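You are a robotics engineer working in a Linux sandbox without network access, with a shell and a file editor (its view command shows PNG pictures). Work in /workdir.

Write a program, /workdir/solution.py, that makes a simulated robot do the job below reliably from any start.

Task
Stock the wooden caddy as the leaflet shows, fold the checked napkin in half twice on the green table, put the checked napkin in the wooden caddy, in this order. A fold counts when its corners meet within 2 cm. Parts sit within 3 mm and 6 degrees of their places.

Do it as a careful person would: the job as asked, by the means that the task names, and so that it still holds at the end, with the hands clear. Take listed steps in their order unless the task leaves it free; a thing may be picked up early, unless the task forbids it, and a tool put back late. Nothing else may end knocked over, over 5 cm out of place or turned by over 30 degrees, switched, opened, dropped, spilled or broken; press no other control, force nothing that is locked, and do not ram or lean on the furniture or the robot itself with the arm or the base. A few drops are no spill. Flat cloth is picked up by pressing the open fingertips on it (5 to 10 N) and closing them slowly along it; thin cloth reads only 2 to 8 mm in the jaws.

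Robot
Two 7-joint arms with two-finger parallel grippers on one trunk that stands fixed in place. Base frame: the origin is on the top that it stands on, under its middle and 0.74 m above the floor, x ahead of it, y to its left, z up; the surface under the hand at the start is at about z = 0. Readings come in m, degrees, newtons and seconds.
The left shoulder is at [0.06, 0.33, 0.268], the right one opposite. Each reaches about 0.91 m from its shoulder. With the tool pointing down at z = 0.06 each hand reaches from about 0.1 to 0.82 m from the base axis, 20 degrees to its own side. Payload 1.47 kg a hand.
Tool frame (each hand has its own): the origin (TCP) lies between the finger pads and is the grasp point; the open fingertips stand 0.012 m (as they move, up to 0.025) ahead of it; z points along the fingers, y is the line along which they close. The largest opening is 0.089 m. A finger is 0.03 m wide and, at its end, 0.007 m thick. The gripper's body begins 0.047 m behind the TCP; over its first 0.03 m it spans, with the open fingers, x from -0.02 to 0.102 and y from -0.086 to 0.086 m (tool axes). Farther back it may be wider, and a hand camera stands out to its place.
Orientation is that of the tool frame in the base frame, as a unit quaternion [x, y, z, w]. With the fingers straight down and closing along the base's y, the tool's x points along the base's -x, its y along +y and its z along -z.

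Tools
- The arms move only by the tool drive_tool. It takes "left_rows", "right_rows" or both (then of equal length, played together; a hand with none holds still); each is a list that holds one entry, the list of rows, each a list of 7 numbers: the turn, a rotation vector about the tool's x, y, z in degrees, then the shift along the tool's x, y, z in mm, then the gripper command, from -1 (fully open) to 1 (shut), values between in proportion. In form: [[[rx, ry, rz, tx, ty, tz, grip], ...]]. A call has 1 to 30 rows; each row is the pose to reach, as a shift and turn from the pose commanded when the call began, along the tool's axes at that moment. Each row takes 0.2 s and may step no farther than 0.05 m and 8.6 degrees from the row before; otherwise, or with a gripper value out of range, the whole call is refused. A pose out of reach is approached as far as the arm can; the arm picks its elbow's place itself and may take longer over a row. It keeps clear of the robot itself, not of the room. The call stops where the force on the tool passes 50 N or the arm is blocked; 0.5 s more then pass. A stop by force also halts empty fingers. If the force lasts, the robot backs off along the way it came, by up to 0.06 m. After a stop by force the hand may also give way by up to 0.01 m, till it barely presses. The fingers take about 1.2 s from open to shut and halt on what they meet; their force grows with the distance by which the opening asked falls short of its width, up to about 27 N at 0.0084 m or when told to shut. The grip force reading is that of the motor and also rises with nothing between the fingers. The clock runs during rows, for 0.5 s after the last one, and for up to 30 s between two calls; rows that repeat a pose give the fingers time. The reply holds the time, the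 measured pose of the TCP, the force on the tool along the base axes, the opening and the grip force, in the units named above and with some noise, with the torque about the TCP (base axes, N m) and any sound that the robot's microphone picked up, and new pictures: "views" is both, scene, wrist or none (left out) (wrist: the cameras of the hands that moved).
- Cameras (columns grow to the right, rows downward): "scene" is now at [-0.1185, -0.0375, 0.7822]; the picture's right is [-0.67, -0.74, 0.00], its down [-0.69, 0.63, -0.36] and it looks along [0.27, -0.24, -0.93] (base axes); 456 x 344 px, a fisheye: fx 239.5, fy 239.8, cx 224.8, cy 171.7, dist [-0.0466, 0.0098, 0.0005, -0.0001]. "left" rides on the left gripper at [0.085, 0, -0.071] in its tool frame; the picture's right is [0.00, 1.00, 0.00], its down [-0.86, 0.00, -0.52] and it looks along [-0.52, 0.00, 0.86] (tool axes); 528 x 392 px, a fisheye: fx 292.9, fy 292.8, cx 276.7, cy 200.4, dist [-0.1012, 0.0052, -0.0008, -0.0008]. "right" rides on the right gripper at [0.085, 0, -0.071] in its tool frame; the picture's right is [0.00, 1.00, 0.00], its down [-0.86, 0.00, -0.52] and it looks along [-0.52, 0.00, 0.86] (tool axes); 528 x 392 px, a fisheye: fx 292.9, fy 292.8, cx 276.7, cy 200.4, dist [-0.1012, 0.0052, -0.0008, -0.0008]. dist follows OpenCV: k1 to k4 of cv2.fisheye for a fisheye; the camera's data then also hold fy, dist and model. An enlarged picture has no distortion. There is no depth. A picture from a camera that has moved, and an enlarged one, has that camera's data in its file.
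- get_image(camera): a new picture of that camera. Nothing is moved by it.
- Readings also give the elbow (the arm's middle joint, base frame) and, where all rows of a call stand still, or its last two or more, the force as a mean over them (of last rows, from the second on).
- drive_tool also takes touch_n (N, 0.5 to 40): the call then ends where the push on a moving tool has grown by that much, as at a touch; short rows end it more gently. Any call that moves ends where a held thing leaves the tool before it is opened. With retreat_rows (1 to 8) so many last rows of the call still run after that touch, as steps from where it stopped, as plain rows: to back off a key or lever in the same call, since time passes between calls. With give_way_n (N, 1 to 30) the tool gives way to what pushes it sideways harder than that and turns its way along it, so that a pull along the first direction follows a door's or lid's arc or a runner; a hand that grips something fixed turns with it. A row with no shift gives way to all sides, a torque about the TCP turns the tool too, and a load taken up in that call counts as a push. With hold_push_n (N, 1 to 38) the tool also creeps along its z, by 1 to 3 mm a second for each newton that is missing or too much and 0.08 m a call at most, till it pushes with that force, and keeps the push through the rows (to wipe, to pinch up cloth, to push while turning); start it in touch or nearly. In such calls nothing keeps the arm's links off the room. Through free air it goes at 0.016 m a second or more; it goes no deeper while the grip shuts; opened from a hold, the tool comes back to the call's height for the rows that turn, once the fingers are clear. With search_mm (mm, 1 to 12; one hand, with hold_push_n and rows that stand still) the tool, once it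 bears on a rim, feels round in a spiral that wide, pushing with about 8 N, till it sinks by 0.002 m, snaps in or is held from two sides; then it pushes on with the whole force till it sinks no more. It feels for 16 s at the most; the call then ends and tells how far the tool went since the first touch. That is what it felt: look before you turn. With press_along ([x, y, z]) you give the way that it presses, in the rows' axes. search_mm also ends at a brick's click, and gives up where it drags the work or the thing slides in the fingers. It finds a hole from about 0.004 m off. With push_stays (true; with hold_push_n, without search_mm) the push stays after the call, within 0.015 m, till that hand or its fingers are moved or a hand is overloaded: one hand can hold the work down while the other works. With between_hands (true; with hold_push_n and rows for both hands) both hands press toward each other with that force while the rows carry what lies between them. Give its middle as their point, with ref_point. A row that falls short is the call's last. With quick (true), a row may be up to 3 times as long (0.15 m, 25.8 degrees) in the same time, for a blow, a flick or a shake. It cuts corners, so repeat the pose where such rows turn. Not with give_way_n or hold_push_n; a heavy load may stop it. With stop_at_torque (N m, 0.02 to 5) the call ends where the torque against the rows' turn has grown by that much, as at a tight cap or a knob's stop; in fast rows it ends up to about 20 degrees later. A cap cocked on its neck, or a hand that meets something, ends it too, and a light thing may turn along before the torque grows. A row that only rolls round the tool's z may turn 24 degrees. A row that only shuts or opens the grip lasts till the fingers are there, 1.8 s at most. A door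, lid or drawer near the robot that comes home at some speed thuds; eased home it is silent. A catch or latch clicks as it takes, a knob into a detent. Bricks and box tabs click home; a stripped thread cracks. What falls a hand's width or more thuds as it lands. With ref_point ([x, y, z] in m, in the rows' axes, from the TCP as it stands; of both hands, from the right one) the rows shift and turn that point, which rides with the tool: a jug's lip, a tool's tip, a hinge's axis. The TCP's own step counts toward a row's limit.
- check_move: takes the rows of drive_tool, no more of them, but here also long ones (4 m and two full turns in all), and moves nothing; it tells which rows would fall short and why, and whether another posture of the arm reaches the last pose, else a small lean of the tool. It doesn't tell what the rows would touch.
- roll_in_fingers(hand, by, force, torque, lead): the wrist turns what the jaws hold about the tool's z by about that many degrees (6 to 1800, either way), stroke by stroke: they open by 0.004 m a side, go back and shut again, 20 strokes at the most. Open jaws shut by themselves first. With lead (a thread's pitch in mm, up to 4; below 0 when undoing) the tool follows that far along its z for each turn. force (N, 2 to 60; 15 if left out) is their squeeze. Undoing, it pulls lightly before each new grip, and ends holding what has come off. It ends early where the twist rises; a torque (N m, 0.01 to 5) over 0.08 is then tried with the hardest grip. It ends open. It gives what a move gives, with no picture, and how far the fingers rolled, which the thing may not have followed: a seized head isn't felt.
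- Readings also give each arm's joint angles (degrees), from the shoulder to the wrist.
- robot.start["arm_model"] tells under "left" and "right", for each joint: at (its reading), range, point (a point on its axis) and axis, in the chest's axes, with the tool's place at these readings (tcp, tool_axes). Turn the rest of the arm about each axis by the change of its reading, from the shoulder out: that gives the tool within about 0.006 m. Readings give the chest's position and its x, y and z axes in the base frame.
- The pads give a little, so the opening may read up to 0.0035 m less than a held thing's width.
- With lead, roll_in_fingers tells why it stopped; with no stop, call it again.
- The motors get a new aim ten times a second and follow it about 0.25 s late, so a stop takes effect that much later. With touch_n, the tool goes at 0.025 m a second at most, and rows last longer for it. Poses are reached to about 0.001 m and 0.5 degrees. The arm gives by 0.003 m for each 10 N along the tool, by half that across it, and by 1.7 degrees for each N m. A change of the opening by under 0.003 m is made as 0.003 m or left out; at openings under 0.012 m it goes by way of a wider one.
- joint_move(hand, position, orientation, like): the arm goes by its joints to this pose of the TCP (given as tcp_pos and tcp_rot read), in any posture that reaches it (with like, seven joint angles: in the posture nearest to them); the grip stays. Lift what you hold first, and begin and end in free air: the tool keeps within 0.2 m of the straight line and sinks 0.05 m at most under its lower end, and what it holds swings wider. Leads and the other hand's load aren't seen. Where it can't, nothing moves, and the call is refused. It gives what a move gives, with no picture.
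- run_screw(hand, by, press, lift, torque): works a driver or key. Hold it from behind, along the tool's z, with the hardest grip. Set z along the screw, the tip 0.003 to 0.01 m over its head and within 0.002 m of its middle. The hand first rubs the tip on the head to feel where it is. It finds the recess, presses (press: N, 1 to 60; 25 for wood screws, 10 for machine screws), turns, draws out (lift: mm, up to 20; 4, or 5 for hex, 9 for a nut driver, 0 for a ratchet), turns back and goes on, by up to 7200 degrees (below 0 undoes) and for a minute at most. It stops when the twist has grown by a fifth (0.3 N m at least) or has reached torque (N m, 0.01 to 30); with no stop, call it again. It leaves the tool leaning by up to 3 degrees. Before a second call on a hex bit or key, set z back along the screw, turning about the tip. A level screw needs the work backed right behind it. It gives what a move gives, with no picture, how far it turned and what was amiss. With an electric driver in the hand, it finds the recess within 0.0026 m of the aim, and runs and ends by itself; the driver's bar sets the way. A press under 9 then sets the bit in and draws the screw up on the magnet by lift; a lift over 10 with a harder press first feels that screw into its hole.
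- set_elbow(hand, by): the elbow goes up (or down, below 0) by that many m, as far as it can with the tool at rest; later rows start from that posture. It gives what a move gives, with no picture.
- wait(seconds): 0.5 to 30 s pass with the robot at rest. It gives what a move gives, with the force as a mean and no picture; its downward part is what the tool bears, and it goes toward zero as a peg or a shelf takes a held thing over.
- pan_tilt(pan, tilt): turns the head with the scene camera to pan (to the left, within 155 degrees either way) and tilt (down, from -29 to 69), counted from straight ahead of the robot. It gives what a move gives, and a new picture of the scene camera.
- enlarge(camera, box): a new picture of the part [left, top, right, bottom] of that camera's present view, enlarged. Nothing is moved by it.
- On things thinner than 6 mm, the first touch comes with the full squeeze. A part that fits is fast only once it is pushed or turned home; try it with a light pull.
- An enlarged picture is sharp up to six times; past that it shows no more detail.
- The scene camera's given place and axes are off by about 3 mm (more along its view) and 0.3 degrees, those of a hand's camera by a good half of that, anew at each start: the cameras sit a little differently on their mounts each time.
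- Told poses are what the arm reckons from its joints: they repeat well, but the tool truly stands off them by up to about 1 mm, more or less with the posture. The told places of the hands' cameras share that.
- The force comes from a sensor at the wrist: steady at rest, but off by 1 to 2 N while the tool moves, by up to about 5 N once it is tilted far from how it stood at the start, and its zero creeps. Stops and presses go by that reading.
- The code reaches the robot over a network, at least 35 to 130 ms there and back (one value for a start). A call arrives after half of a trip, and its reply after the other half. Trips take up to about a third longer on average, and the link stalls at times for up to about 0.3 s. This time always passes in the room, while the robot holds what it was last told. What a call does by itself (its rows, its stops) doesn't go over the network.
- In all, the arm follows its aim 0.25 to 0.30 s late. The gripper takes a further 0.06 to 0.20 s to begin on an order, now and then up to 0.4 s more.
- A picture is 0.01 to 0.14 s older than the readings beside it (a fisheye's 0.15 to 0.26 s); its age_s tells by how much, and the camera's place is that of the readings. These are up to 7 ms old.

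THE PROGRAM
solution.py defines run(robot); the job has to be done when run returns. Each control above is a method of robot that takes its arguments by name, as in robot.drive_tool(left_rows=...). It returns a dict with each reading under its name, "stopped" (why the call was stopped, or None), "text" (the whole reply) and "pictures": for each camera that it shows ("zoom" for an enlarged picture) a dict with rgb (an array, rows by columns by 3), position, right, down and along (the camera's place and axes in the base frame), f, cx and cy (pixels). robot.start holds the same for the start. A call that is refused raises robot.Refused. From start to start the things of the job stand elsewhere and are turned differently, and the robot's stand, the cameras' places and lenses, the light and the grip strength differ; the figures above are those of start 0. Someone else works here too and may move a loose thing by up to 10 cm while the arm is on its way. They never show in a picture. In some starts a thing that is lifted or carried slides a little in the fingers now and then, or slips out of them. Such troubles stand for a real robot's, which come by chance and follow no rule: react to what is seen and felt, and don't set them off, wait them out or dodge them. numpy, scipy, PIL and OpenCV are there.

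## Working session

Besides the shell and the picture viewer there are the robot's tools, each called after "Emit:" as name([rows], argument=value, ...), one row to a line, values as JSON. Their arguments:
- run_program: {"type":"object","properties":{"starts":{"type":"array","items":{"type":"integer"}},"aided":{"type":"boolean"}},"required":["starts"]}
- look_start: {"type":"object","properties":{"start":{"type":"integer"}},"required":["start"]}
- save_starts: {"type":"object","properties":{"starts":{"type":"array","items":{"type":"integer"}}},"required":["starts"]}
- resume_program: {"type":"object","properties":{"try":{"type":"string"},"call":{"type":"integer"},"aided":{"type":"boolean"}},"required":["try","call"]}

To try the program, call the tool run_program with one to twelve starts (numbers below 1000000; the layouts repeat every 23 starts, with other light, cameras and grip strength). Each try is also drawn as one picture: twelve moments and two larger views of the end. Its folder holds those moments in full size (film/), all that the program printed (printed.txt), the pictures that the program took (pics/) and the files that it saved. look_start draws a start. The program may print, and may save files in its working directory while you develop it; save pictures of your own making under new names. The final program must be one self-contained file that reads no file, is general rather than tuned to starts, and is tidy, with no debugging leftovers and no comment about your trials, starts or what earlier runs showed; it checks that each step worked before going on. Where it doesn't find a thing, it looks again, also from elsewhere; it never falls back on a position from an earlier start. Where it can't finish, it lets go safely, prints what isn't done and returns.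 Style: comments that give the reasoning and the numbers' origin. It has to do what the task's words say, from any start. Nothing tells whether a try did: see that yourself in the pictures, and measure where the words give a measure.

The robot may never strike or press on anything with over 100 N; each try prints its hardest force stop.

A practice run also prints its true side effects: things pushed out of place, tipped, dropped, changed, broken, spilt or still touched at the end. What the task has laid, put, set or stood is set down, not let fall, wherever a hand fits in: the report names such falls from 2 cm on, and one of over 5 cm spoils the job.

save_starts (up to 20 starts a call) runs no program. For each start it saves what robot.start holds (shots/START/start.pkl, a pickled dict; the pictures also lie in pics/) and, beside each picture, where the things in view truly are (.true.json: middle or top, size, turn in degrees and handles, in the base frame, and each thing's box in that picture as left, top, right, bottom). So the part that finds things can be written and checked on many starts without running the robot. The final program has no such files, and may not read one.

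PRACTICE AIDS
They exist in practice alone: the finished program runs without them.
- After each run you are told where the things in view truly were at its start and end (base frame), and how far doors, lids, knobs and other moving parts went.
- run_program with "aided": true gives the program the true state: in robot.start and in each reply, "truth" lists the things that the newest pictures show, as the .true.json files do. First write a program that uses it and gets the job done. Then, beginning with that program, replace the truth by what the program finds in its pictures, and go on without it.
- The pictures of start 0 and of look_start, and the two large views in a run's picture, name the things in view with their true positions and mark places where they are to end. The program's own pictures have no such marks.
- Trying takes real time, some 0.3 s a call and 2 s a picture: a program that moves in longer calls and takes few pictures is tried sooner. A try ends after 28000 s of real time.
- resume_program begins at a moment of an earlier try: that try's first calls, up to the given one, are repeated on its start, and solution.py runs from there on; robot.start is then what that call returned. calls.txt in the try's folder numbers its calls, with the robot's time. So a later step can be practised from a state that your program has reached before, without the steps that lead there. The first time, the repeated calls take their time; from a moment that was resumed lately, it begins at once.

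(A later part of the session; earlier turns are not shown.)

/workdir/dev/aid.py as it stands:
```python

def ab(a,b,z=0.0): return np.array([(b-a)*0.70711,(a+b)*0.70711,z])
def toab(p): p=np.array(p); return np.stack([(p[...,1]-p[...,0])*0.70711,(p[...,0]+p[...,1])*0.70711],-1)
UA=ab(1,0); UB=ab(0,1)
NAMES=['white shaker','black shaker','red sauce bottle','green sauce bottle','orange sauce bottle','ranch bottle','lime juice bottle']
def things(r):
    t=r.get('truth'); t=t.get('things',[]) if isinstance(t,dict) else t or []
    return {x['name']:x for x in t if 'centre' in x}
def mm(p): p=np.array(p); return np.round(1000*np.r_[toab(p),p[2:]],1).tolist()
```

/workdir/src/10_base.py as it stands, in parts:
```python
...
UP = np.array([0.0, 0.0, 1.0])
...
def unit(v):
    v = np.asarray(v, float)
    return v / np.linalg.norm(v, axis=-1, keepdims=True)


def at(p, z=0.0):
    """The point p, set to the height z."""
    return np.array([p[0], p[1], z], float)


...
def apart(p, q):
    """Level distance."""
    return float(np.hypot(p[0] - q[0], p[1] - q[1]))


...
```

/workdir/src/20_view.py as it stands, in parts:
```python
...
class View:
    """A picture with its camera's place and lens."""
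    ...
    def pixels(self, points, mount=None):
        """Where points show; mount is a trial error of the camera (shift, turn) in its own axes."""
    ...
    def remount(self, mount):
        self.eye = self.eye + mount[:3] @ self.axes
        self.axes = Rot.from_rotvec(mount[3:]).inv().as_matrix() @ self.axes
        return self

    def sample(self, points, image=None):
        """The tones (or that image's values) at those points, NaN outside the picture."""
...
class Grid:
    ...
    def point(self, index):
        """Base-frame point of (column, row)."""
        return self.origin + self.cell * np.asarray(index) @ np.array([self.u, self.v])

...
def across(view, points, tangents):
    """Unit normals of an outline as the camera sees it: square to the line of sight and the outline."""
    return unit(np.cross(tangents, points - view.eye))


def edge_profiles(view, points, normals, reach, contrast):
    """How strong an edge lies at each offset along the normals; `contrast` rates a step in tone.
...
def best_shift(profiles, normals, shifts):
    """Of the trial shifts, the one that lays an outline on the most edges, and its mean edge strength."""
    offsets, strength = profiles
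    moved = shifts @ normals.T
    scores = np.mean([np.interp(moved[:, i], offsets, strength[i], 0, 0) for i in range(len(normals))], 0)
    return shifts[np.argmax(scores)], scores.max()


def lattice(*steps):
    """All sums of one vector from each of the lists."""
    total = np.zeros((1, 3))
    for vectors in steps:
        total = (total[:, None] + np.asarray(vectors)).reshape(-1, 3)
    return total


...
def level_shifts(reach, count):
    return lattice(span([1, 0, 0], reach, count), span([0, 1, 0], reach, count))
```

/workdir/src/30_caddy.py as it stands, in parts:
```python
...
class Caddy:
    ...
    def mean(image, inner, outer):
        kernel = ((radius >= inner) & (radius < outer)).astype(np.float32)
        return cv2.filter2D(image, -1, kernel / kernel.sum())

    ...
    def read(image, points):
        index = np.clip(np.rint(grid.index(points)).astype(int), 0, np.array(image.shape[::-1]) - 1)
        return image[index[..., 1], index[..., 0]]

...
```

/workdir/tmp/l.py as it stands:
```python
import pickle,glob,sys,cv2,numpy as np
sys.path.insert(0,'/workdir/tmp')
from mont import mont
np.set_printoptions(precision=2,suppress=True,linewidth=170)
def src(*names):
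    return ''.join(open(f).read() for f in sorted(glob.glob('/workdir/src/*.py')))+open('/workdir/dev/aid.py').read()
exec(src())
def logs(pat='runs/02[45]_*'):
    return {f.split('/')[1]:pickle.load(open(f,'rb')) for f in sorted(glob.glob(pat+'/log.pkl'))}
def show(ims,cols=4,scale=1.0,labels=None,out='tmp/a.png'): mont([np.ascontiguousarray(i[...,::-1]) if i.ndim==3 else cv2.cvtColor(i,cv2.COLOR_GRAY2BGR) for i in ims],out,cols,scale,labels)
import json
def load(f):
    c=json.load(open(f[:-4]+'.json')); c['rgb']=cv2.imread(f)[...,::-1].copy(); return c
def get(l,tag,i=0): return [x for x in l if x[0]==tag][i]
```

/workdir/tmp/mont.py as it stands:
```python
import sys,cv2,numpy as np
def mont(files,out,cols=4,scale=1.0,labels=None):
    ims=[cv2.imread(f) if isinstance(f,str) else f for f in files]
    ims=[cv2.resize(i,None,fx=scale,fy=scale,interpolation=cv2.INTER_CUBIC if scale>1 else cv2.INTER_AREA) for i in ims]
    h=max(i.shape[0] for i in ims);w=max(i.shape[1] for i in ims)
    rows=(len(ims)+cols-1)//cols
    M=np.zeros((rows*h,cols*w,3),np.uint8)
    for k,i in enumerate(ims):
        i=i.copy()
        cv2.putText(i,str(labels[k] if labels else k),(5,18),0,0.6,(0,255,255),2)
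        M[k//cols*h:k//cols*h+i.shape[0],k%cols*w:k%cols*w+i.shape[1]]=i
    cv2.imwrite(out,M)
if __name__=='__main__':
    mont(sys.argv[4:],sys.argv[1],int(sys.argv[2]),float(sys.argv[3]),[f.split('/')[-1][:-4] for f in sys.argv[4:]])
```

```bash
cd /workdir && cat > src/40_bottles.py <<'EOF'


# ---------------------------------------------------------------------------
# The bottles and shakers
# ---------------------------------------------------------------------------
RADIUS = 0.015
BOARD_TOP = 0.008
# Profiles as (height, radius), measured in a side view.
BOTTLE = 0.001 * np.array([(0.8, 14.7), (10, 15), (20, 15), (30, 15), (40, 15), (50, 15), (61, 15), (65, 14.2),
                           (71, 11.4), (77.5, 8.8), (85, 8.8), (92.7, 8.8)])
SHAKER = 0.001 * np.array([(0.8, 14.7), (10, 15), (20, 15), (30, 15), (40, 15), (50, 15), (61, 15), (65, 13.9),
                           (71, 13.6), (75, 11.5), (78, 7.5)])


class Kind:
    """One of the things to stock, with its tone and by how much light and gloss change its colour."""

    def __init__(self, name, profile, tone, spread):
        self.name, self.profile, self.tone = name, profile, np.array(tone)
        self.spread = np.array([spread, spread, 0.55])

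    def likeness(self, tones):
        return np.nan_to_num(np.exp(-np.sum(((tones - self.tone) / self.spread) ** 2, -1)))


# The leaflet's steps, which fill the holes from left to right as the caddy's labels say too.
LEAFLET = [Kind("salt", SHAKER, (0.09, 0.06, 0.35), 0.16), Kind("pepper", SHAKER, (0.07, 0.13, -0.95), 0.2),
           Kind("hot sauce", BOTTLE, (0.9, -0.02, 0.0), 0.35), Kind("mild sauce", BOTTLE, (-0.26, -0.35, -0.3), 0.25),
           Kind("smoky sauce", BOTTLE, (0.59, -0.4, 0.27), 0.25), Kind("ranch", BOTTLE, (-0.17, 0.39, -0.15), 0.22),
           Kind("lime juice", BOTTLE, (0.18, -0.85, 0.1), 0.4)]


def silhouette(view, profile, foot, axis=UP):
    """Points of a bottle's outline with their normals, and points on the side of its body that shows."""
    eye = view.eye - foot
    height = eye @ axis
    far = np.linalg.norm(eye - height * axis) + 1e-9
    near = unit(eye - height * axis + 1e-9 * view.axes[0])
    side = np.cross(axis, near)
    # Candidates lie on the profile's circles, among them where the sight grazes the body.
    graze = np.arccos(min(RADIUS / far, 0.9))
    turn = np.r_[np.linspace(-graze, graze, 9)[:-1], np.linspace(graze, 2 * np.pi - graze, 11)[:-1]]
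    radial = np.tile(np.outer(np.cos(turn), near) + np.outer(np.sin(turn), side), (len(profile), 1))
    levels, radii = np.repeat(profile, len(turn), 0).T
    points = radii[:, None] * radial + levels[:, None] * axis
    # One is on the outline if the line of sight through it cuts none of the circles.
    rays = points - eye
    cuts = eye + rays[:, None] * ((profile[:, 0] - height) / (levels[:, None] - height + 1e-9))[..., None]
    off_axis = np.linalg.norm(cuts - profile[:, :1] * axis, axis=-1)
    normals = across(view, foot + points, np.cross(axis, radial))
    normals *= np.sign(np.sum(normals * radial, 1))[:, None]
    keep = (off_axis > profile[:, 1] - 0.0002).all(1)
    body = lattice(np.linspace(0.008, 0.056, 5)[:, None] * axis,
                   [RADIUS * (np.cos(a) * near + np.sin(a) * side) for a in (-0.6, 0, 0.6)])
    return foot + points[keep], normals[keep], foot + body


def step_size(step):
    """0 to 1 for a step in tone; shading changes brightness more readily than colour."""
    return np.tanh(np.linalg.norm(step * [1, 1, 0.6], axis=-1) / 0.25)


def rate(view, kinds, points, normals, body):
    """For poses on the leading axes: how well an outline of each kind's colour stands out there."""
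    inside, outside = (view.sample(points + side * 0.003 * normals) for side in (-1, 1))
    edges = np.nan_to_num(step_size(inside - outside)).mean(-1)
    tone = np.median(view.sample(body), -2)
    return np.stack([edges * np.sqrt(kind.likeness(tone)) * (1 - kind.likeness(outside).mean(-1)) for kind in kinds])


def snap_bottle(view, kind, foot, heights, reach):
    """Lays the standing bottle's outline on the picture's edges; returns (foot, edge strength)."""
    found = []
    for height in heights:
        trial = at(foot, height)
        for scope in (reach, 0.0012):
            points, normals, _ = silhouette(view, kind.profile, trial)
            shift, strength = best_shift(edge_profiles(view, points, normals, 1.5 * scope, step_size), normals,
                                         level_shifts(scope, 17))
            trial = trial + shift
        found.append((trial, strength))
    return max(found, key=lambda fit: fit[1])


def search_bottles(view, kinds, around, reach):
    """The best place {name: (foot, rating)} for each kind, standing within reach of a point.

    The outline depends only on the distance from under the camera, so it is made once a ring."""
    below, places, ratings = at(view.eye, BOARD_TOP), [], []
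    for far in np.arange(max(0.02, apart(around, below) - reach), apart(around, below) + reach, 0.003):
        turns = Rot.from_euler("z", np.arange(0, 2 * np.pi, 0.003 / far)).as_matrix()
        turns = turns[np.linalg.norm((below + turns[:, :, 0] * far - around)[:, :2], axis=1) < reach]
        if not len(turns):
            continue
        rating = np.zeros((len(kinds), len(turns)))
        for profile in (BOTTLE, SHAKER):
            alike = [i for i, kind in enumerate(kinds) if kind.profile is profile]
            if alike:
                points, normals, body = silhouette(view, profile, below + [far, 0, 0])
                points, normals, body = (part @ turns.transpose(0, 2, 1) for part in (points - below, normals, body - below))
                rating[alike] = rate(view, [kinds[i] for i in alike], below + points, normals, below + body)
        places.append(below + turns[:, :, 0] * far)
        ratings.append(rating)
    places, ratings = np.concatenate(places), np.concatenate(ratings, 1)
    search_bottles.dbg = places, ratings
    return {kind.name: (places[np.argmax(rating)], rating.max()) for kind, rating in zip(kinds, ratings)}
EOF
python3 - <<'EOF'
exec(open('tmp/l.py').read())
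import time
L=logs(); MO=pickle.load(open('tmp/mounts.pkl','rb'))
for n,l in L.items():
    t=time.time(); x=get(l,'over'); v=View(x[1]).remount(MO[n])
    F=search_bottles(v,LEAFLET,at(x[3]),0.25); P,Rt=search_bottles.dbg; s=f'{n[-2:]} {time.time()-t:.1f}s'
    for k,K in enumerate(LEAFLET):
        c=x[2][NAMES[k]]['centre']; d=np.linalg.norm((P-c)[:,:2],axis=1)
        s+=f' |{1000*apart(F[K.name][0],c):3.0f} {Rt[k][d<0.006].max():.2f}/{Rt[k][d>0.03].max():.2f}'
    print(s)
    s='   '
    for k,K in enumerate(LEAFLET):
        x=get(l,'hover%d'%k); v=View(x[1]).remount(MO[n]); c=x[2][NAMES[k]]
        if c['tilt']>5: continue
        f,r=search_bottles(v,[K],at(x[3]),0.03)[K.name]
        f,e=snap_bottle(v,K,f,(0,0.008,0.03),0.008)
        s+=f" {r:.2f} {e:.2f} {mm(f-at(c['centre']))}"
    print(s.replace(', ',','))
EOF
```

```text
29 0.9s |157 0.22/0.32 |  2 0.51/0.36 |  2 0.91/0.39 |  0 0.82/0.19 |  3 0.97/0.46 |  2 0.57/0.44 |  3 0.97/0.29
    0.44 0.59 [0.6,-0.3,8.0] 0.49 0.41 [-6.3,-1.0,0.0] 0.97 0.91 [-1.3,-0.6,8.0] 0.92 0.80 [-4.4,-0.4,0.0] 0.98 0.93 [0.2,-0.8,8.0] 0.79 0.68 [0.4,-0.9,8.0] 0.94 0.94 [0.2,-1.0,8.0]
30 1.1s |231 0.23/0.37 |  1 0.42/0.34 |  3 0.90/0.37 |  3 0.74/0.20 |  2 0.95/0.45 |  2 0.56/0.39 |  2 0.97/0.29
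    0.47 0.60 [0.0,0.4,8.0] 0.41 0.40 [-6.6,-0.1,0.0] 0.96 0.92 [0.8,0.1,8.0] 0.90 0.80 [0.4,0.8,8.0] 0.97 0.94 [0.5,-0.0,8.0] 0.76 0.73 [0.4,0.5,8.0] 0.96 0.94 [0.3,0.2,8.0]
31 1.0s |152 0.21/0.34 |  0 0.49/0.31 |  1 0.97/0.42 |  2 0.86/0.19 |  2 0.92/0.49 |  4 0.61/0.35 |  3 0.97/0.29
    0.41 0.54 [-0.9,-0.7,8.0] 0.47 0.41 [-6.8,-0.3,0.0] 0.80 0.86 [-1.3,0.3,8.0] 0.91 0.78 [-5.8,-0.7,0.0] 0.77 0.68 [-0.8,-0.8,8.0] 0.82 0.91 [-1.1,-0.0,8.0]
32 1.0s |152 0.16/0.35 |  1 0.41/0.28 |  5 0.82/0.30 |  1 0.78/0.17 |  4 0.90/0.41 |  2 0.43/0.33 |  6 0.90/0.26
    0.30 0.47 [-7.3,2.0,0.0] 0.46 0.40 [-8.3,0.0,0.0] 0.91 0.89 [-1.5,0.5,8.0] 0.80 0.77 [-6.6,0.6,0.0] 0.96 0.92 [-1.8,0.0,8.0] 0.73 0.62 [-1.5,0.1,8.0] 0.86 0.92 [-1.1,0.0,8.0]
33 1.3s |225 0.20/0.37 |  1 0.56/0.32 |  2 0.88/0.32 |  1 0.88/0.19 |  5 0.87/0.44 |  3 0.64/0.48 |  3 0.97/0.26
    0.37 0.64 [-1.3,-0.7,8.0] 0.50 0.46 [-7.7,-1.1,0.0] 0.93 0.91 [-1.3,-1.6,8.0] 0.86 0.76 [-5.9,-1.0,0.0] 0.96 0.93 [-0.8,-1.1,8.0] 0.78 0.67 [-1.0,-1.1,8.0] 0.91 0.92 [-1.2,-1.4,8.0]
34 1.3s |154 0.19/0.40 |  3 0.57/0.31 |  2 0.93/0.38 |  1 0.86/0.20 |  1 0.95/0.46 |  4 0.66/0.54 |  2 0.97/0.27
    0.42 0.60 [-0.6,-0.2,8.0] 0.47 0.42 [-7.3,-0.2,0.0] 0.95 0.92 [-1.1,-0.5,8.0] 0.90 0.81 [-4.9,-0.0,0.0] 0.97 0.94 [-0.9,-0.4,8.0] 0.77 0.67 [-0.4,0.1,8.0] 0.94 0.93 [-1.4,-0.5,8.0]
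35 1.3s |223 0.22/0.33 |  2 0.57/0.24 |  2 0.94/0.39 |  3 0.89/0.15 |  1 0.96/0.53 |  2 0.67/0.39 |  3 0.95/0.31
    0.42 0.50 [0.8,-0.2,8.0] 0.48 0.38 [-0.4,-0.8,8.0] 0.93 0.89 [0.5,-0.7,8.0] 0.89 0.75 [-4.3,-0.2,0.0] 0.97 0.91 [0.4,-1.0,8.0] 0.78 0.63 [0.9,-0.7,8.0] 0.93 0.91 [0.5,-0.7,8.0]
36 0.8s |153 0.24/0.35 |  3 0.55/0.32 |  1 0.95/0.38 |  1 0.88/0.22 |  2 0.96/0.49 |  3 0.76/0.52 |  1 0.94/0.35
    0.45 0.50 [-1.8,0.7,8.0] 0.49 0.39 [-8.4,0.4,0.0] 0.93 0.88 [-0.5,0.0,8.0] 0.91 0.76 [-0.9,0.6,8.0] 0.79 0.65 [-0.9,0.7,8.0] 0.97 0.92 [-1.2,0.0,8.0]
37 0.8s |219 0.34/0.34 |  1 0.53/0.30 |  3 0.94/0.36 |  1 0.87/0.15 |  0 0.97/0.56 |  1 0.70/0.36 |  2 0.97/0.28
    0.48 0.63 [0.2,0.0,8.0] 0.47 0.44 [-6.0,-0.3,0.0] 0.93 0.91 [0.6,-0.8,8.0] 0.88 0.79 [-0.1,-0.4,8.0] 0.99 0.93 [0.5,-0.9,8.0] 0.78 0.69 [0.5,-0.0,8.0] 0.92 0.94 [0.3,-0.6,8.0]
38 0.9s |219 0.23/0.31 |  2 0.52/0.34 |  1 0.97/0.42 |  6 0.79/0.17 |  4 0.98/0.56 |  3 0.61/0.34 |  3 0.97/0.31
    0.38 0.49 [-1.2,2.6,8.0] 0.50 0.41 [-6.6,2.3,0.0] 0.97 0.90 [-0.9,1.1,8.0] 0.88 0.79 [-5.6,2.3,0.0] 0.94 0.92 [-1.1,1.5,8.0] 0.78 0.67 [-5.7,1.9,0.0] 0.96 0.91 [-0.8,1.7,8.0]
39 0.9s |220 0.25/0.34 |  2 0.49/0.31 |  0 0.95/0.41 |  2 0.86/0.15 |  1 0.96/0.62 |  4 0.62/0.41 |  3 0.98/0.30
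    0.43 0.53 [-0.4,1.1,8.0] 0.48 0.38 [-6.7,0.8,0.0] 0.97 0.90 [-0.8,0.7,8.0] 0.89 0.77 [-4.7,1.2,0.0] 0.97 0.92 [-0.7,1.1,8.0] 0.76 0.66 [-4.5,0.8,0.0] 0.96 0.92 [-1.1,1.0,8.0]
40 0.9s |151 0.23/0.34 |  3 0.56/0.24 |  2 0.96/0.40 |  1 0.87/0.16 |  2 0.97/0.56 |  2 0.70/0.40 |  3 0.93/0.33
    0.42 0.50 [-0.3,1.0,8.0] 0.49 0.39 [-6.6,1.1,0.0] 0.96 0.88 [-0.7,1.0,8.0] 0.90 0.77 [-5.1,1.2,0.0] 0.94 0.91 [-0.6,0.8,8.0] 0.77 0.64 [-5.1,1.0,0.0] 0.97 0.91 [-0.8,0.8,8.0]
41 0.8s |154 0.27/0.37 |  2 0.57/0.29 |  4 0.95/0.37 |  1 0.84/0.17 |  1 0.96/0.50 |  3 0.69/0.45 |  2 0.94/0.32
    0.46 0.62 [1.0,-0.1,8.0] 0.54 0.44 [-4.0,-0.4,0.0] 0.95 0.90 [0.7,-0.5,8.0] 0.92 0.80 [-3.4,-0.6,0.0] 0.99 0.93 [0.7,-0.7,8.0] 0.80 0.67 [-2.9,-0.7,0.0] 0.95 0.93 [0.8,-0.5,8.0]
42 0.9s |153 0.20/0.34 |  2 0.48/0.36 |  5 0.91/0.38 |  3 0.78/0.21 |  6 0.97/0.49 |  3 0.49/0.40 |  3 0.98/0.35
    0.38 0.46 [-1.8,0.0,8.0] 0.52 0.40 [-8.1,-0.0,0.0] 0.93 0.88 [-2.0,-0.7,8.0] 0.90 0.76 [-7.1,-0.3,0.0] 0.96 0.91 [-1.4,-0.7,8.0] 0.78 0.63 [-1.9,-0.1,8.0] 0.95 0.91 [-2.1,-0.7,8.0]
```

```bash
cd /workdir && python3 - <<'EOF'
exec(open('tmp/l.py').read())
L=logs(); MO=pickle.load(open('tmp/mounts.pkl','rb')); ims=[]
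def draw(v,im,K,f,col):
    P,N,B=silhouette(v,K.profile,f)
    for p in v.pixels(P): cv2.circle(im,tuple(np.rint(p*2+0.5).astype(int).tolist()),1,col,-1)
for n in ('025_start32','025_start33','025_start42'):
    l=L[n]
    x=get(l,'over'); v=View(x[1]).remount(MO[n]); im=cv2.resize(np.clip(x[1]['rgb']*1.4,0,255).astype(np.uint8),None,fx=2,fy=2,interpolation=cv2.INTER_CUBIC)
    F=search_bottles(v,LEAFLET,at(x[3]),0.25); draw(v,im,LEAFLET[0],F['salt'][0],(255,0,255)); ims.append(im[100:500,250:900])
    x=get(l,'hover1'); v=View(x[1]).remount(MO[n]); im=cv2.resize(np.clip(x[1]['rgb']*1.4,0,255).astype(np.uint8),None,fx=2,fy=2,interpolation=cv2.INTER_CUBIC)
    draw(v,im,LEAFLET[1],at(x[2][NAMES[1]]['centre'],0.008),(255,0,255));draw(v,im,LEAFLET[3],at(x[2][NAMES[3]]['centre'],0.008),(255,0,255)); ims.append(im[100:500,300:950])
show(ims,2,1.1)
EOF
```

```text
(no output)
```

View /workdir/tmp/a.png

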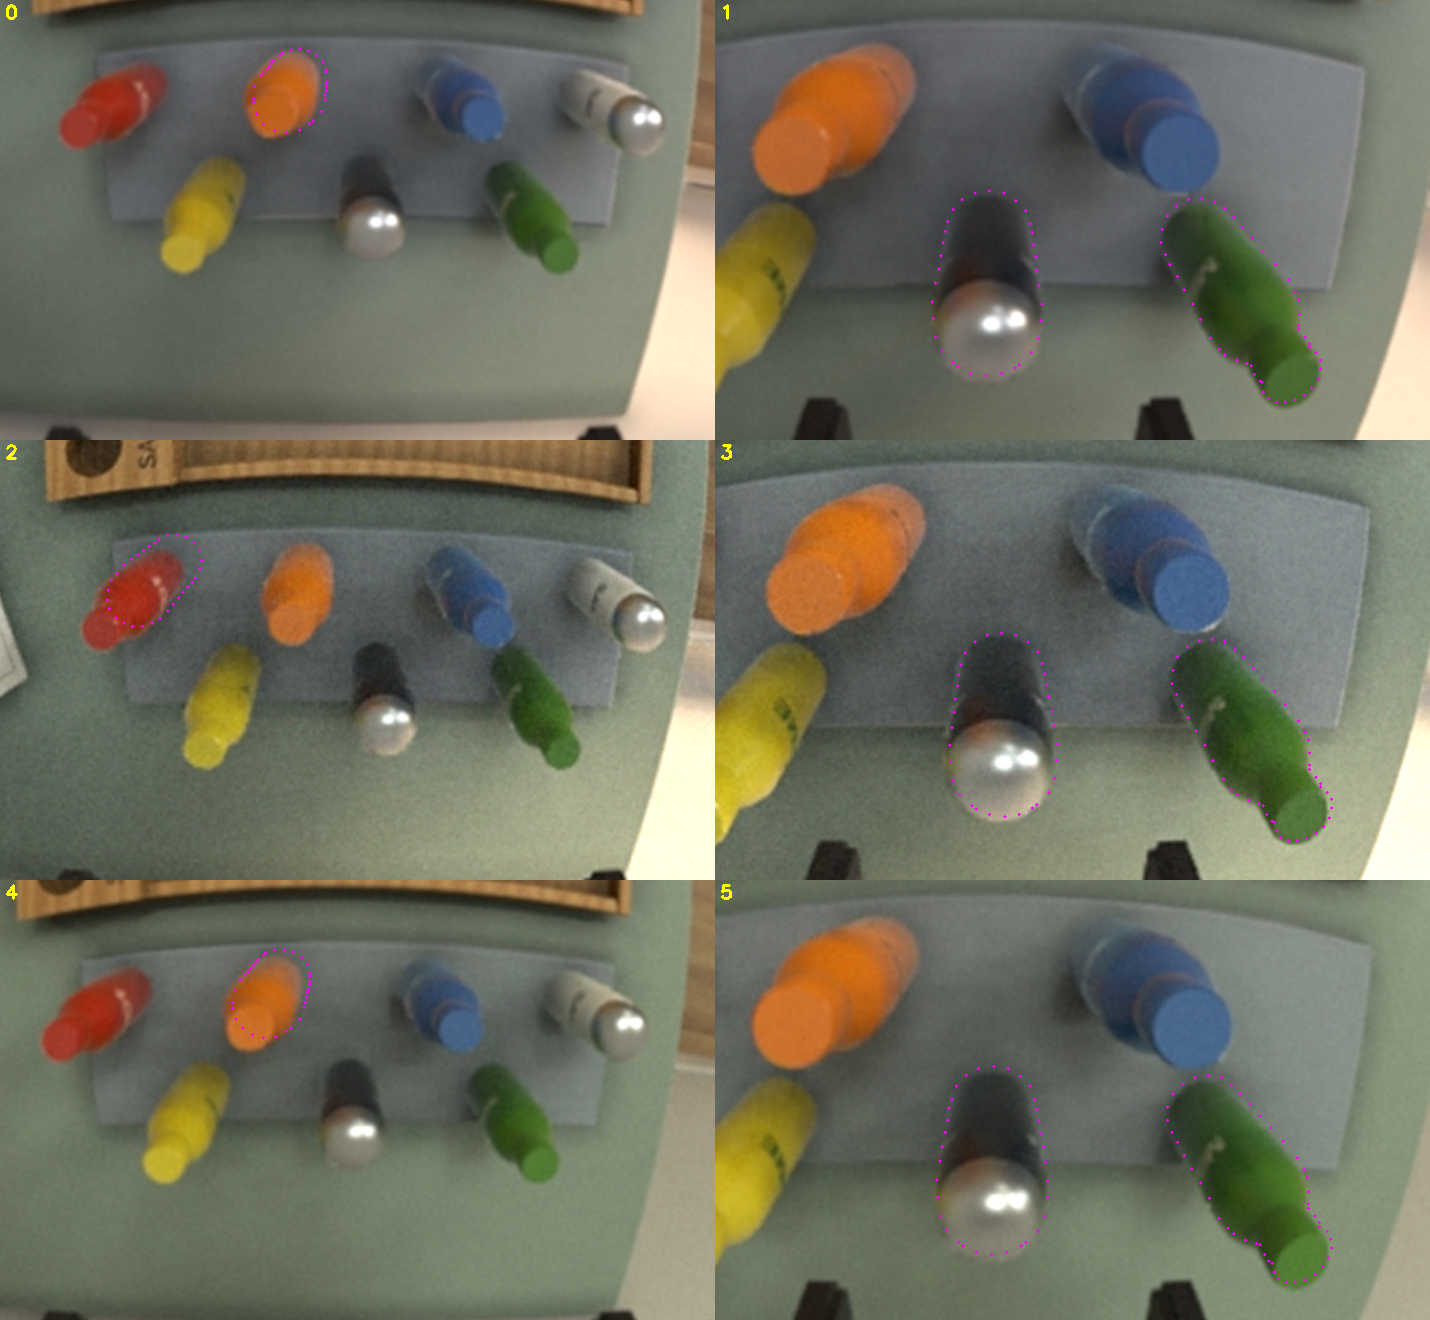

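```bash
cd /workdir && python3 - <<'EOF'
s=open('src/40_bottles.py').read()
s=s.replace('''    def likeness(self, tones):
        return np.nan_to_num(np.exp(-np.sum(((tones - self.tone) / self.spread) ** 2, -1)))
''','''    def likeness(self, tones, parts=3):
        """0 to 1; with parts=2 brightness is left out."""
        return np.nan_to_num(np.exp(-np.sum(((tones - self.tone) / self.spread)[..., :parts] ** 2, -1)))
''')
s=s.replace('''    return np.stack([edges * np.sqrt(kind.likeness(tone)) * (1 - kind.likeness(outside).mean(-1)) for kind in kinds])''',
'''    return np.stack([edges * np.sqrt(kind.likeness(tone)) * kind.likeness(inside, 2).mean(-1) for kind in kinds])''')
s=s.replace('(0.09, 0.06, 0.35), 0.16','(0.09, 0.06, 0.3), 0.12').replace('(0.07, 0.13, -0.95), 0.2','(0.08, 0.11, -0.95), 0.16')
open('src/40_bottles.py','w').write(s)
EOF
cat > tmp/t1.py <<'EOF'
exec(open('tmp/l.py').read())
import time
L=logs(); MO=pickle.load(open('tmp/mounts.pkl','rb'))
for n,l in L.items():
    t=time.time(); x=get(l,'over'); v=View(x[1]).remount(MO[n])
    F=search_bottles(v,LEAFLET,at(x[3]),0.25); P,Rt=search_bottles.dbg; s=f'{n[-2:]}'
    for k,K in enumerate(LEAFLET):
        c=x[2][NAMES[k]]['centre']; d=np.linalg.norm((P-c)[:,:2],axis=1)
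        s+=f' |{1000*apart(F[K.name][0],c):3.0f} {Rt[k][d<0.006].max():.2f}/{Rt[k][d>0.03].max():.2f}'
    s+='   hover'
    for k,K in enumerate(LEAFLET):
        x=get(l,'hover%d'%k); v=View(x[1]).remount(MO[n]); c=x[2][NAMES[k]]
        if c['tilt']>5: continue
        f,r=search_bottles(v,[K],at(x[3]),0.03)[K.name]
        s+=f" {r:.2f}"
    print(s)
EOF
python3 tmp/t1.py
```

```text
29 |  1 0.37/0.24 |  2 0.51/0.26 |  3 0.61/0.04 |  0 0.44/0.02 |  3 0.57/0.23 |  2 0.47/0.14 |  2 0.67/0.05   hover 0.66 0.47 0.72 0.55 0.53 0.75 0.71
30 |  2 0.38/0.29 |  1 0.43/0.24 |  2 0.71/0.04 |  3 0.47/0.03 |  2 0.61/0.26 |  2 0.50/0.13 |  2 0.75/0.05   hover 0.64 0.41 0.72 0.60 0.58 0.75 0.80
31 |  1 0.38/0.29 |  0 0.45/0.23 |  2 0.72/0.04 |  2 0.48/0.02 |  5 0.56/0.25 |  4 0.52/0.13 |  3 0.73/0.05   hover 0.62 0.42 0.46 0.53 0.68 0.53
32 |  0 0.37/0.24 |  1 0.36/0.16 |  3 0.45/0.03 |  1 0.41/0.02 |  4 0.55/0.20 |  2 0.32/0.11 |  3 0.62/0.06   hover 0.51 0.38 0.63 0.45 0.61 0.68 0.69
33 |  1 0.40/0.34 |  1 0.43/0.22 |  2 0.61/0.04 |  1 0.48/0.02 |  2 0.50/0.21 |  3 0.54/0.16 |  3 0.72/0.05   hover 0.62 0.36 0.66 0.53 0.53 0.70 0.73
34 |  2 0.37/0.36 |  3 0.51/0.22 |  4 0.66/0.04 |  4 0.52/0.02 |  4 0.65/0.25 |  4 0.53/0.16 |  2 0.77/0.05   hover 0.60 0.41 0.72 0.48 0.57 0.71 0.77
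35 |  3 0.45/0.28 |  2 0.50/0.21 |  3 0.69/0.04 |  1 0.64/0.02 |  2 0.64/0.22 |  2 0.59/0.12 |  3 0.72/0.07   hover 0.61 0.45 0.65 0.58 0.59 0.72 0.75
36 |  4 0.44/0.24 |  3 0.53/0.25 |  1 0.68/0.04 |  4 0.51/0.02 |  2 0.61/0.22 |  3 0.68/0.12 |  2 0.73/0.06   hover 0.65 0.45 0.65 0.59 0.71 0.78
37 |  1 0.53/0.32 |  2 0.52/0.24 |  1 0.66/0.04 |  3 0.48/0.02 |  3 0.59/0.23 |  1 0.67/0.13 |  2 0.81/0.09   hover 0.68 0.43 0.67 0.56 0.57 0.75 0.70
38 |  1 0.44/0.28 |  2 0.46/0.19 |  1 0.71/0.04 |  5 0.42/0.01 |  4 0.60/0.26 |  3 0.51/0.13 |  3 0.79/0.08   hover 0.60 0.45 0.70 0.53 0.58 0.71 0.69
39 |  3 0.43/0.26 |  2 0.45/0.24 |  0 0.68/0.05 |  3 0.59/0.02 |  4 0.54/0.25 |  4 0.52/0.14 |  3 0.81/0.07   hover 0.65 0.43 0.69 0.54 0.61 0.76 0.79
40 |  3 0.43/0.30 |  2 0.51/0.22 |  2 0.73/0.04 |  1 0.59/0.02 |  2 0.60/0.22 |  2 0.64/0.13 |  0 0.77/0.08   hover 0.62 0.46 0.66 0.57 0.56 0.75 0.78
41 |  1 0.45/0.29 |  2 0.58/0.23 |  1 0.66/0.03 |  1 0.46/0.02 |  3 0.54/0.24 |  3 0.60/0.12 |  2 0.75/0.06   hover 0.68 0.49 0.64 0.46 0.49 0.73 0.72
42 |  3 0.34/0.25 |  2 0.45/0.23 |  2 0.55/0.03 |  3 0.45/0.02 |  6 0.43/0.28 |  3 0.40/0.14 |  3 0.78/0.06   hover 0.60 0.47 0.66 0.54 0.54 0.74 0.72
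```

```bash
cd /workdir && python3 - <<'EOF'
exec(open('tmp/l.py').read())
L=logs(); MO=pickle.load(open('tmp/mounts.pkl','rb'))
for n,l in L.items():
    x=get(l,'over'); v=View(x[1]).remount(MO[n])
    F=search_bottles(v,LEAFLET[:2],at(x[3]),0.25); P,Rt=search_bottles.dbg; s=f'{n[-2:]}'
    def glint(v,f): 
        return np.nanmax(v.sample(at(f,0.083)+level_shifts(0.008,7))[:,2])
    for k in (0,1):
        c=x[2][NAMES[k]]['centre']; d=np.linalg.norm((P-c)[:,:2],axis=1); i=np.argmax(Rt[k]*(d>0.03))
        s+=f' false {np.round(mm(P[i])[:2])} {Rt[k][i]:.2f} g{glint(v,P[i]):.2f} true g{glint(v,c):.2f}'
    x=get(l,'hover1'); v=View(x[1]).remount(MO[n]); s+=f" white on black at hover {search_bottles(v,LEAFLET[:1],at(x[3]),0.03)['salt'][1]:.2f}"
    x=get(l,'hover0'); v=View(x[1]).remount(MO[n]); s+=f" b on w {search_bottles(v,LEAFLET[1:2],at(x[3]),0.03)['pepper'][1]:.2f}"
    print(s)
EOF
```

```text
29 false [-736.  335.] 0.24 g0.35 true g1.02 false [-681.  146.] 0.26 g0.25 true g0.87 white on black at hover 0.16 b on w 0.14
30 false [-706.  110.] 0.29 g-0.10 true g0.96 false [-682.  154.] 0.24 g0.02 true g0.74 white on black at hover 0.15 b on w 0.16
31 false [-887.  376.] 0.29 g0.44 true g1.05 false [-682.  167.] 0.23 g0.04 true g0.99 white on black at hover 0.15 b on w 0.13
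32 false [-800.  185.] 0.24 g0.23 true g1.06 false [-684.  149.] 0.16 g0.00 true g0.93 white on black at hover 0.16 b on w 0.08
33 false [-758.  -44.] 0.34 g0.63 true g0.99 false [-681.  127.] 0.22 g0.11 true g0.95 white on black at hover 0.16 b on w 0.11
34 false [-769.  -60.] 0.36 g0.59 true g1.14 false [-746.   79.] 0.22 g-0.03 true g1.11 white on black at hover 0.16 b on w 0.14
35 false [-859.  374.] 0.28 g0.51 true g0.93 false [-741.   83.] 0.21 g-0.04 true g0.81 white on black at hover 0.15 b on w 0.14
36 false [-708.  110.] 0.24 g-0.16 true g0.88 false [-739.   86.] 0.25 g-0.09 true g0.83 white on black at hover 0.15 b on w 0.17
37 false [-740.  325.] 0.32 g0.70 true g1.04 false [-746.  159.] 0.24 g-0.17 true g0.84 white on black at hover 0.17 b on w 0.15
38 false [-884.  384.] 0.28 g0.45 true g0.90 false [-681.  218.] 0.19 g0.07 true g0.78 white on black at hover 0.15 b on w 0.12
39 false [-875.  381.] 0.26 g0.49 true g0.92 false [-893.    9.] 0.24 g-0.97 true g0.80 white on black at hover 0.17 b on w 0.14
40 false [-748.  -59.] 0.30 g0.56 true g0.89 false [-741.   86.] 0.22 g-0.02 true g0.77 white on black at hover 0.15 b on w 0.15
41 false [-849.  373.] 0.29 g0.47 true g0.97 false [-869.    0.] 0.23 g-0.92 true g0.90 white on black at hover 0.15 b on w 0.14
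42 false [-946.  306.] 0.25 g0.34 true g0.87 false [-684.  179.] 0.23 g0.01 true g0.81 white on black at hover 0.12 b on w 0.12
```

```bash
cd /workdir && python3 - <<'EOF'
exec(open('tmp/l.py').read())
L=logs(); MO=pickle.load(open('tmp/mounts.pkl','rb')); ims=[];lab=[]
for n,k in (('025_start31',1),('025_start36',1),('025_start35',2),('025_start38',4),('025_start38',5),('025_start33',0),('025_start33',1),('025_start33',3),('025_start33',4),('025_start33',6)):
    x=get(L[n],'hole%d'%k); v=View(x[1]).remount(MO[n]); c=x[2][NAMES[k]]; R=Rot.from_quat(x[4])
    s=x[3][2]-c['foot_top_z'][0]
    im=cv2.resize(np.clip(x[1]['rgb']*1.4,0,255).astype(np.uint8),None,fx=2,fy=2,interpolation=cv2.INTER_CUBIC)
    P,N,B=silhouette(v,LEAFLET[k].profile,x[3]+R.apply([0,0,s]),-R.apply([0,0,1]))
    for p in v.pixels(P): cv2.circle(im,tuple(np.rint(p*2+0.5).astype(int).tolist()),1,(255,0,255),-1)
    cx=int(2*x[1]['cx']); ims.append(im[260:784,cx-150:cx+150]); lab.append(f'{n[-2:]} {1000*s:.0f}')
show(ims,5,1.0,lab)
EOF
```

```text
(no output)
```

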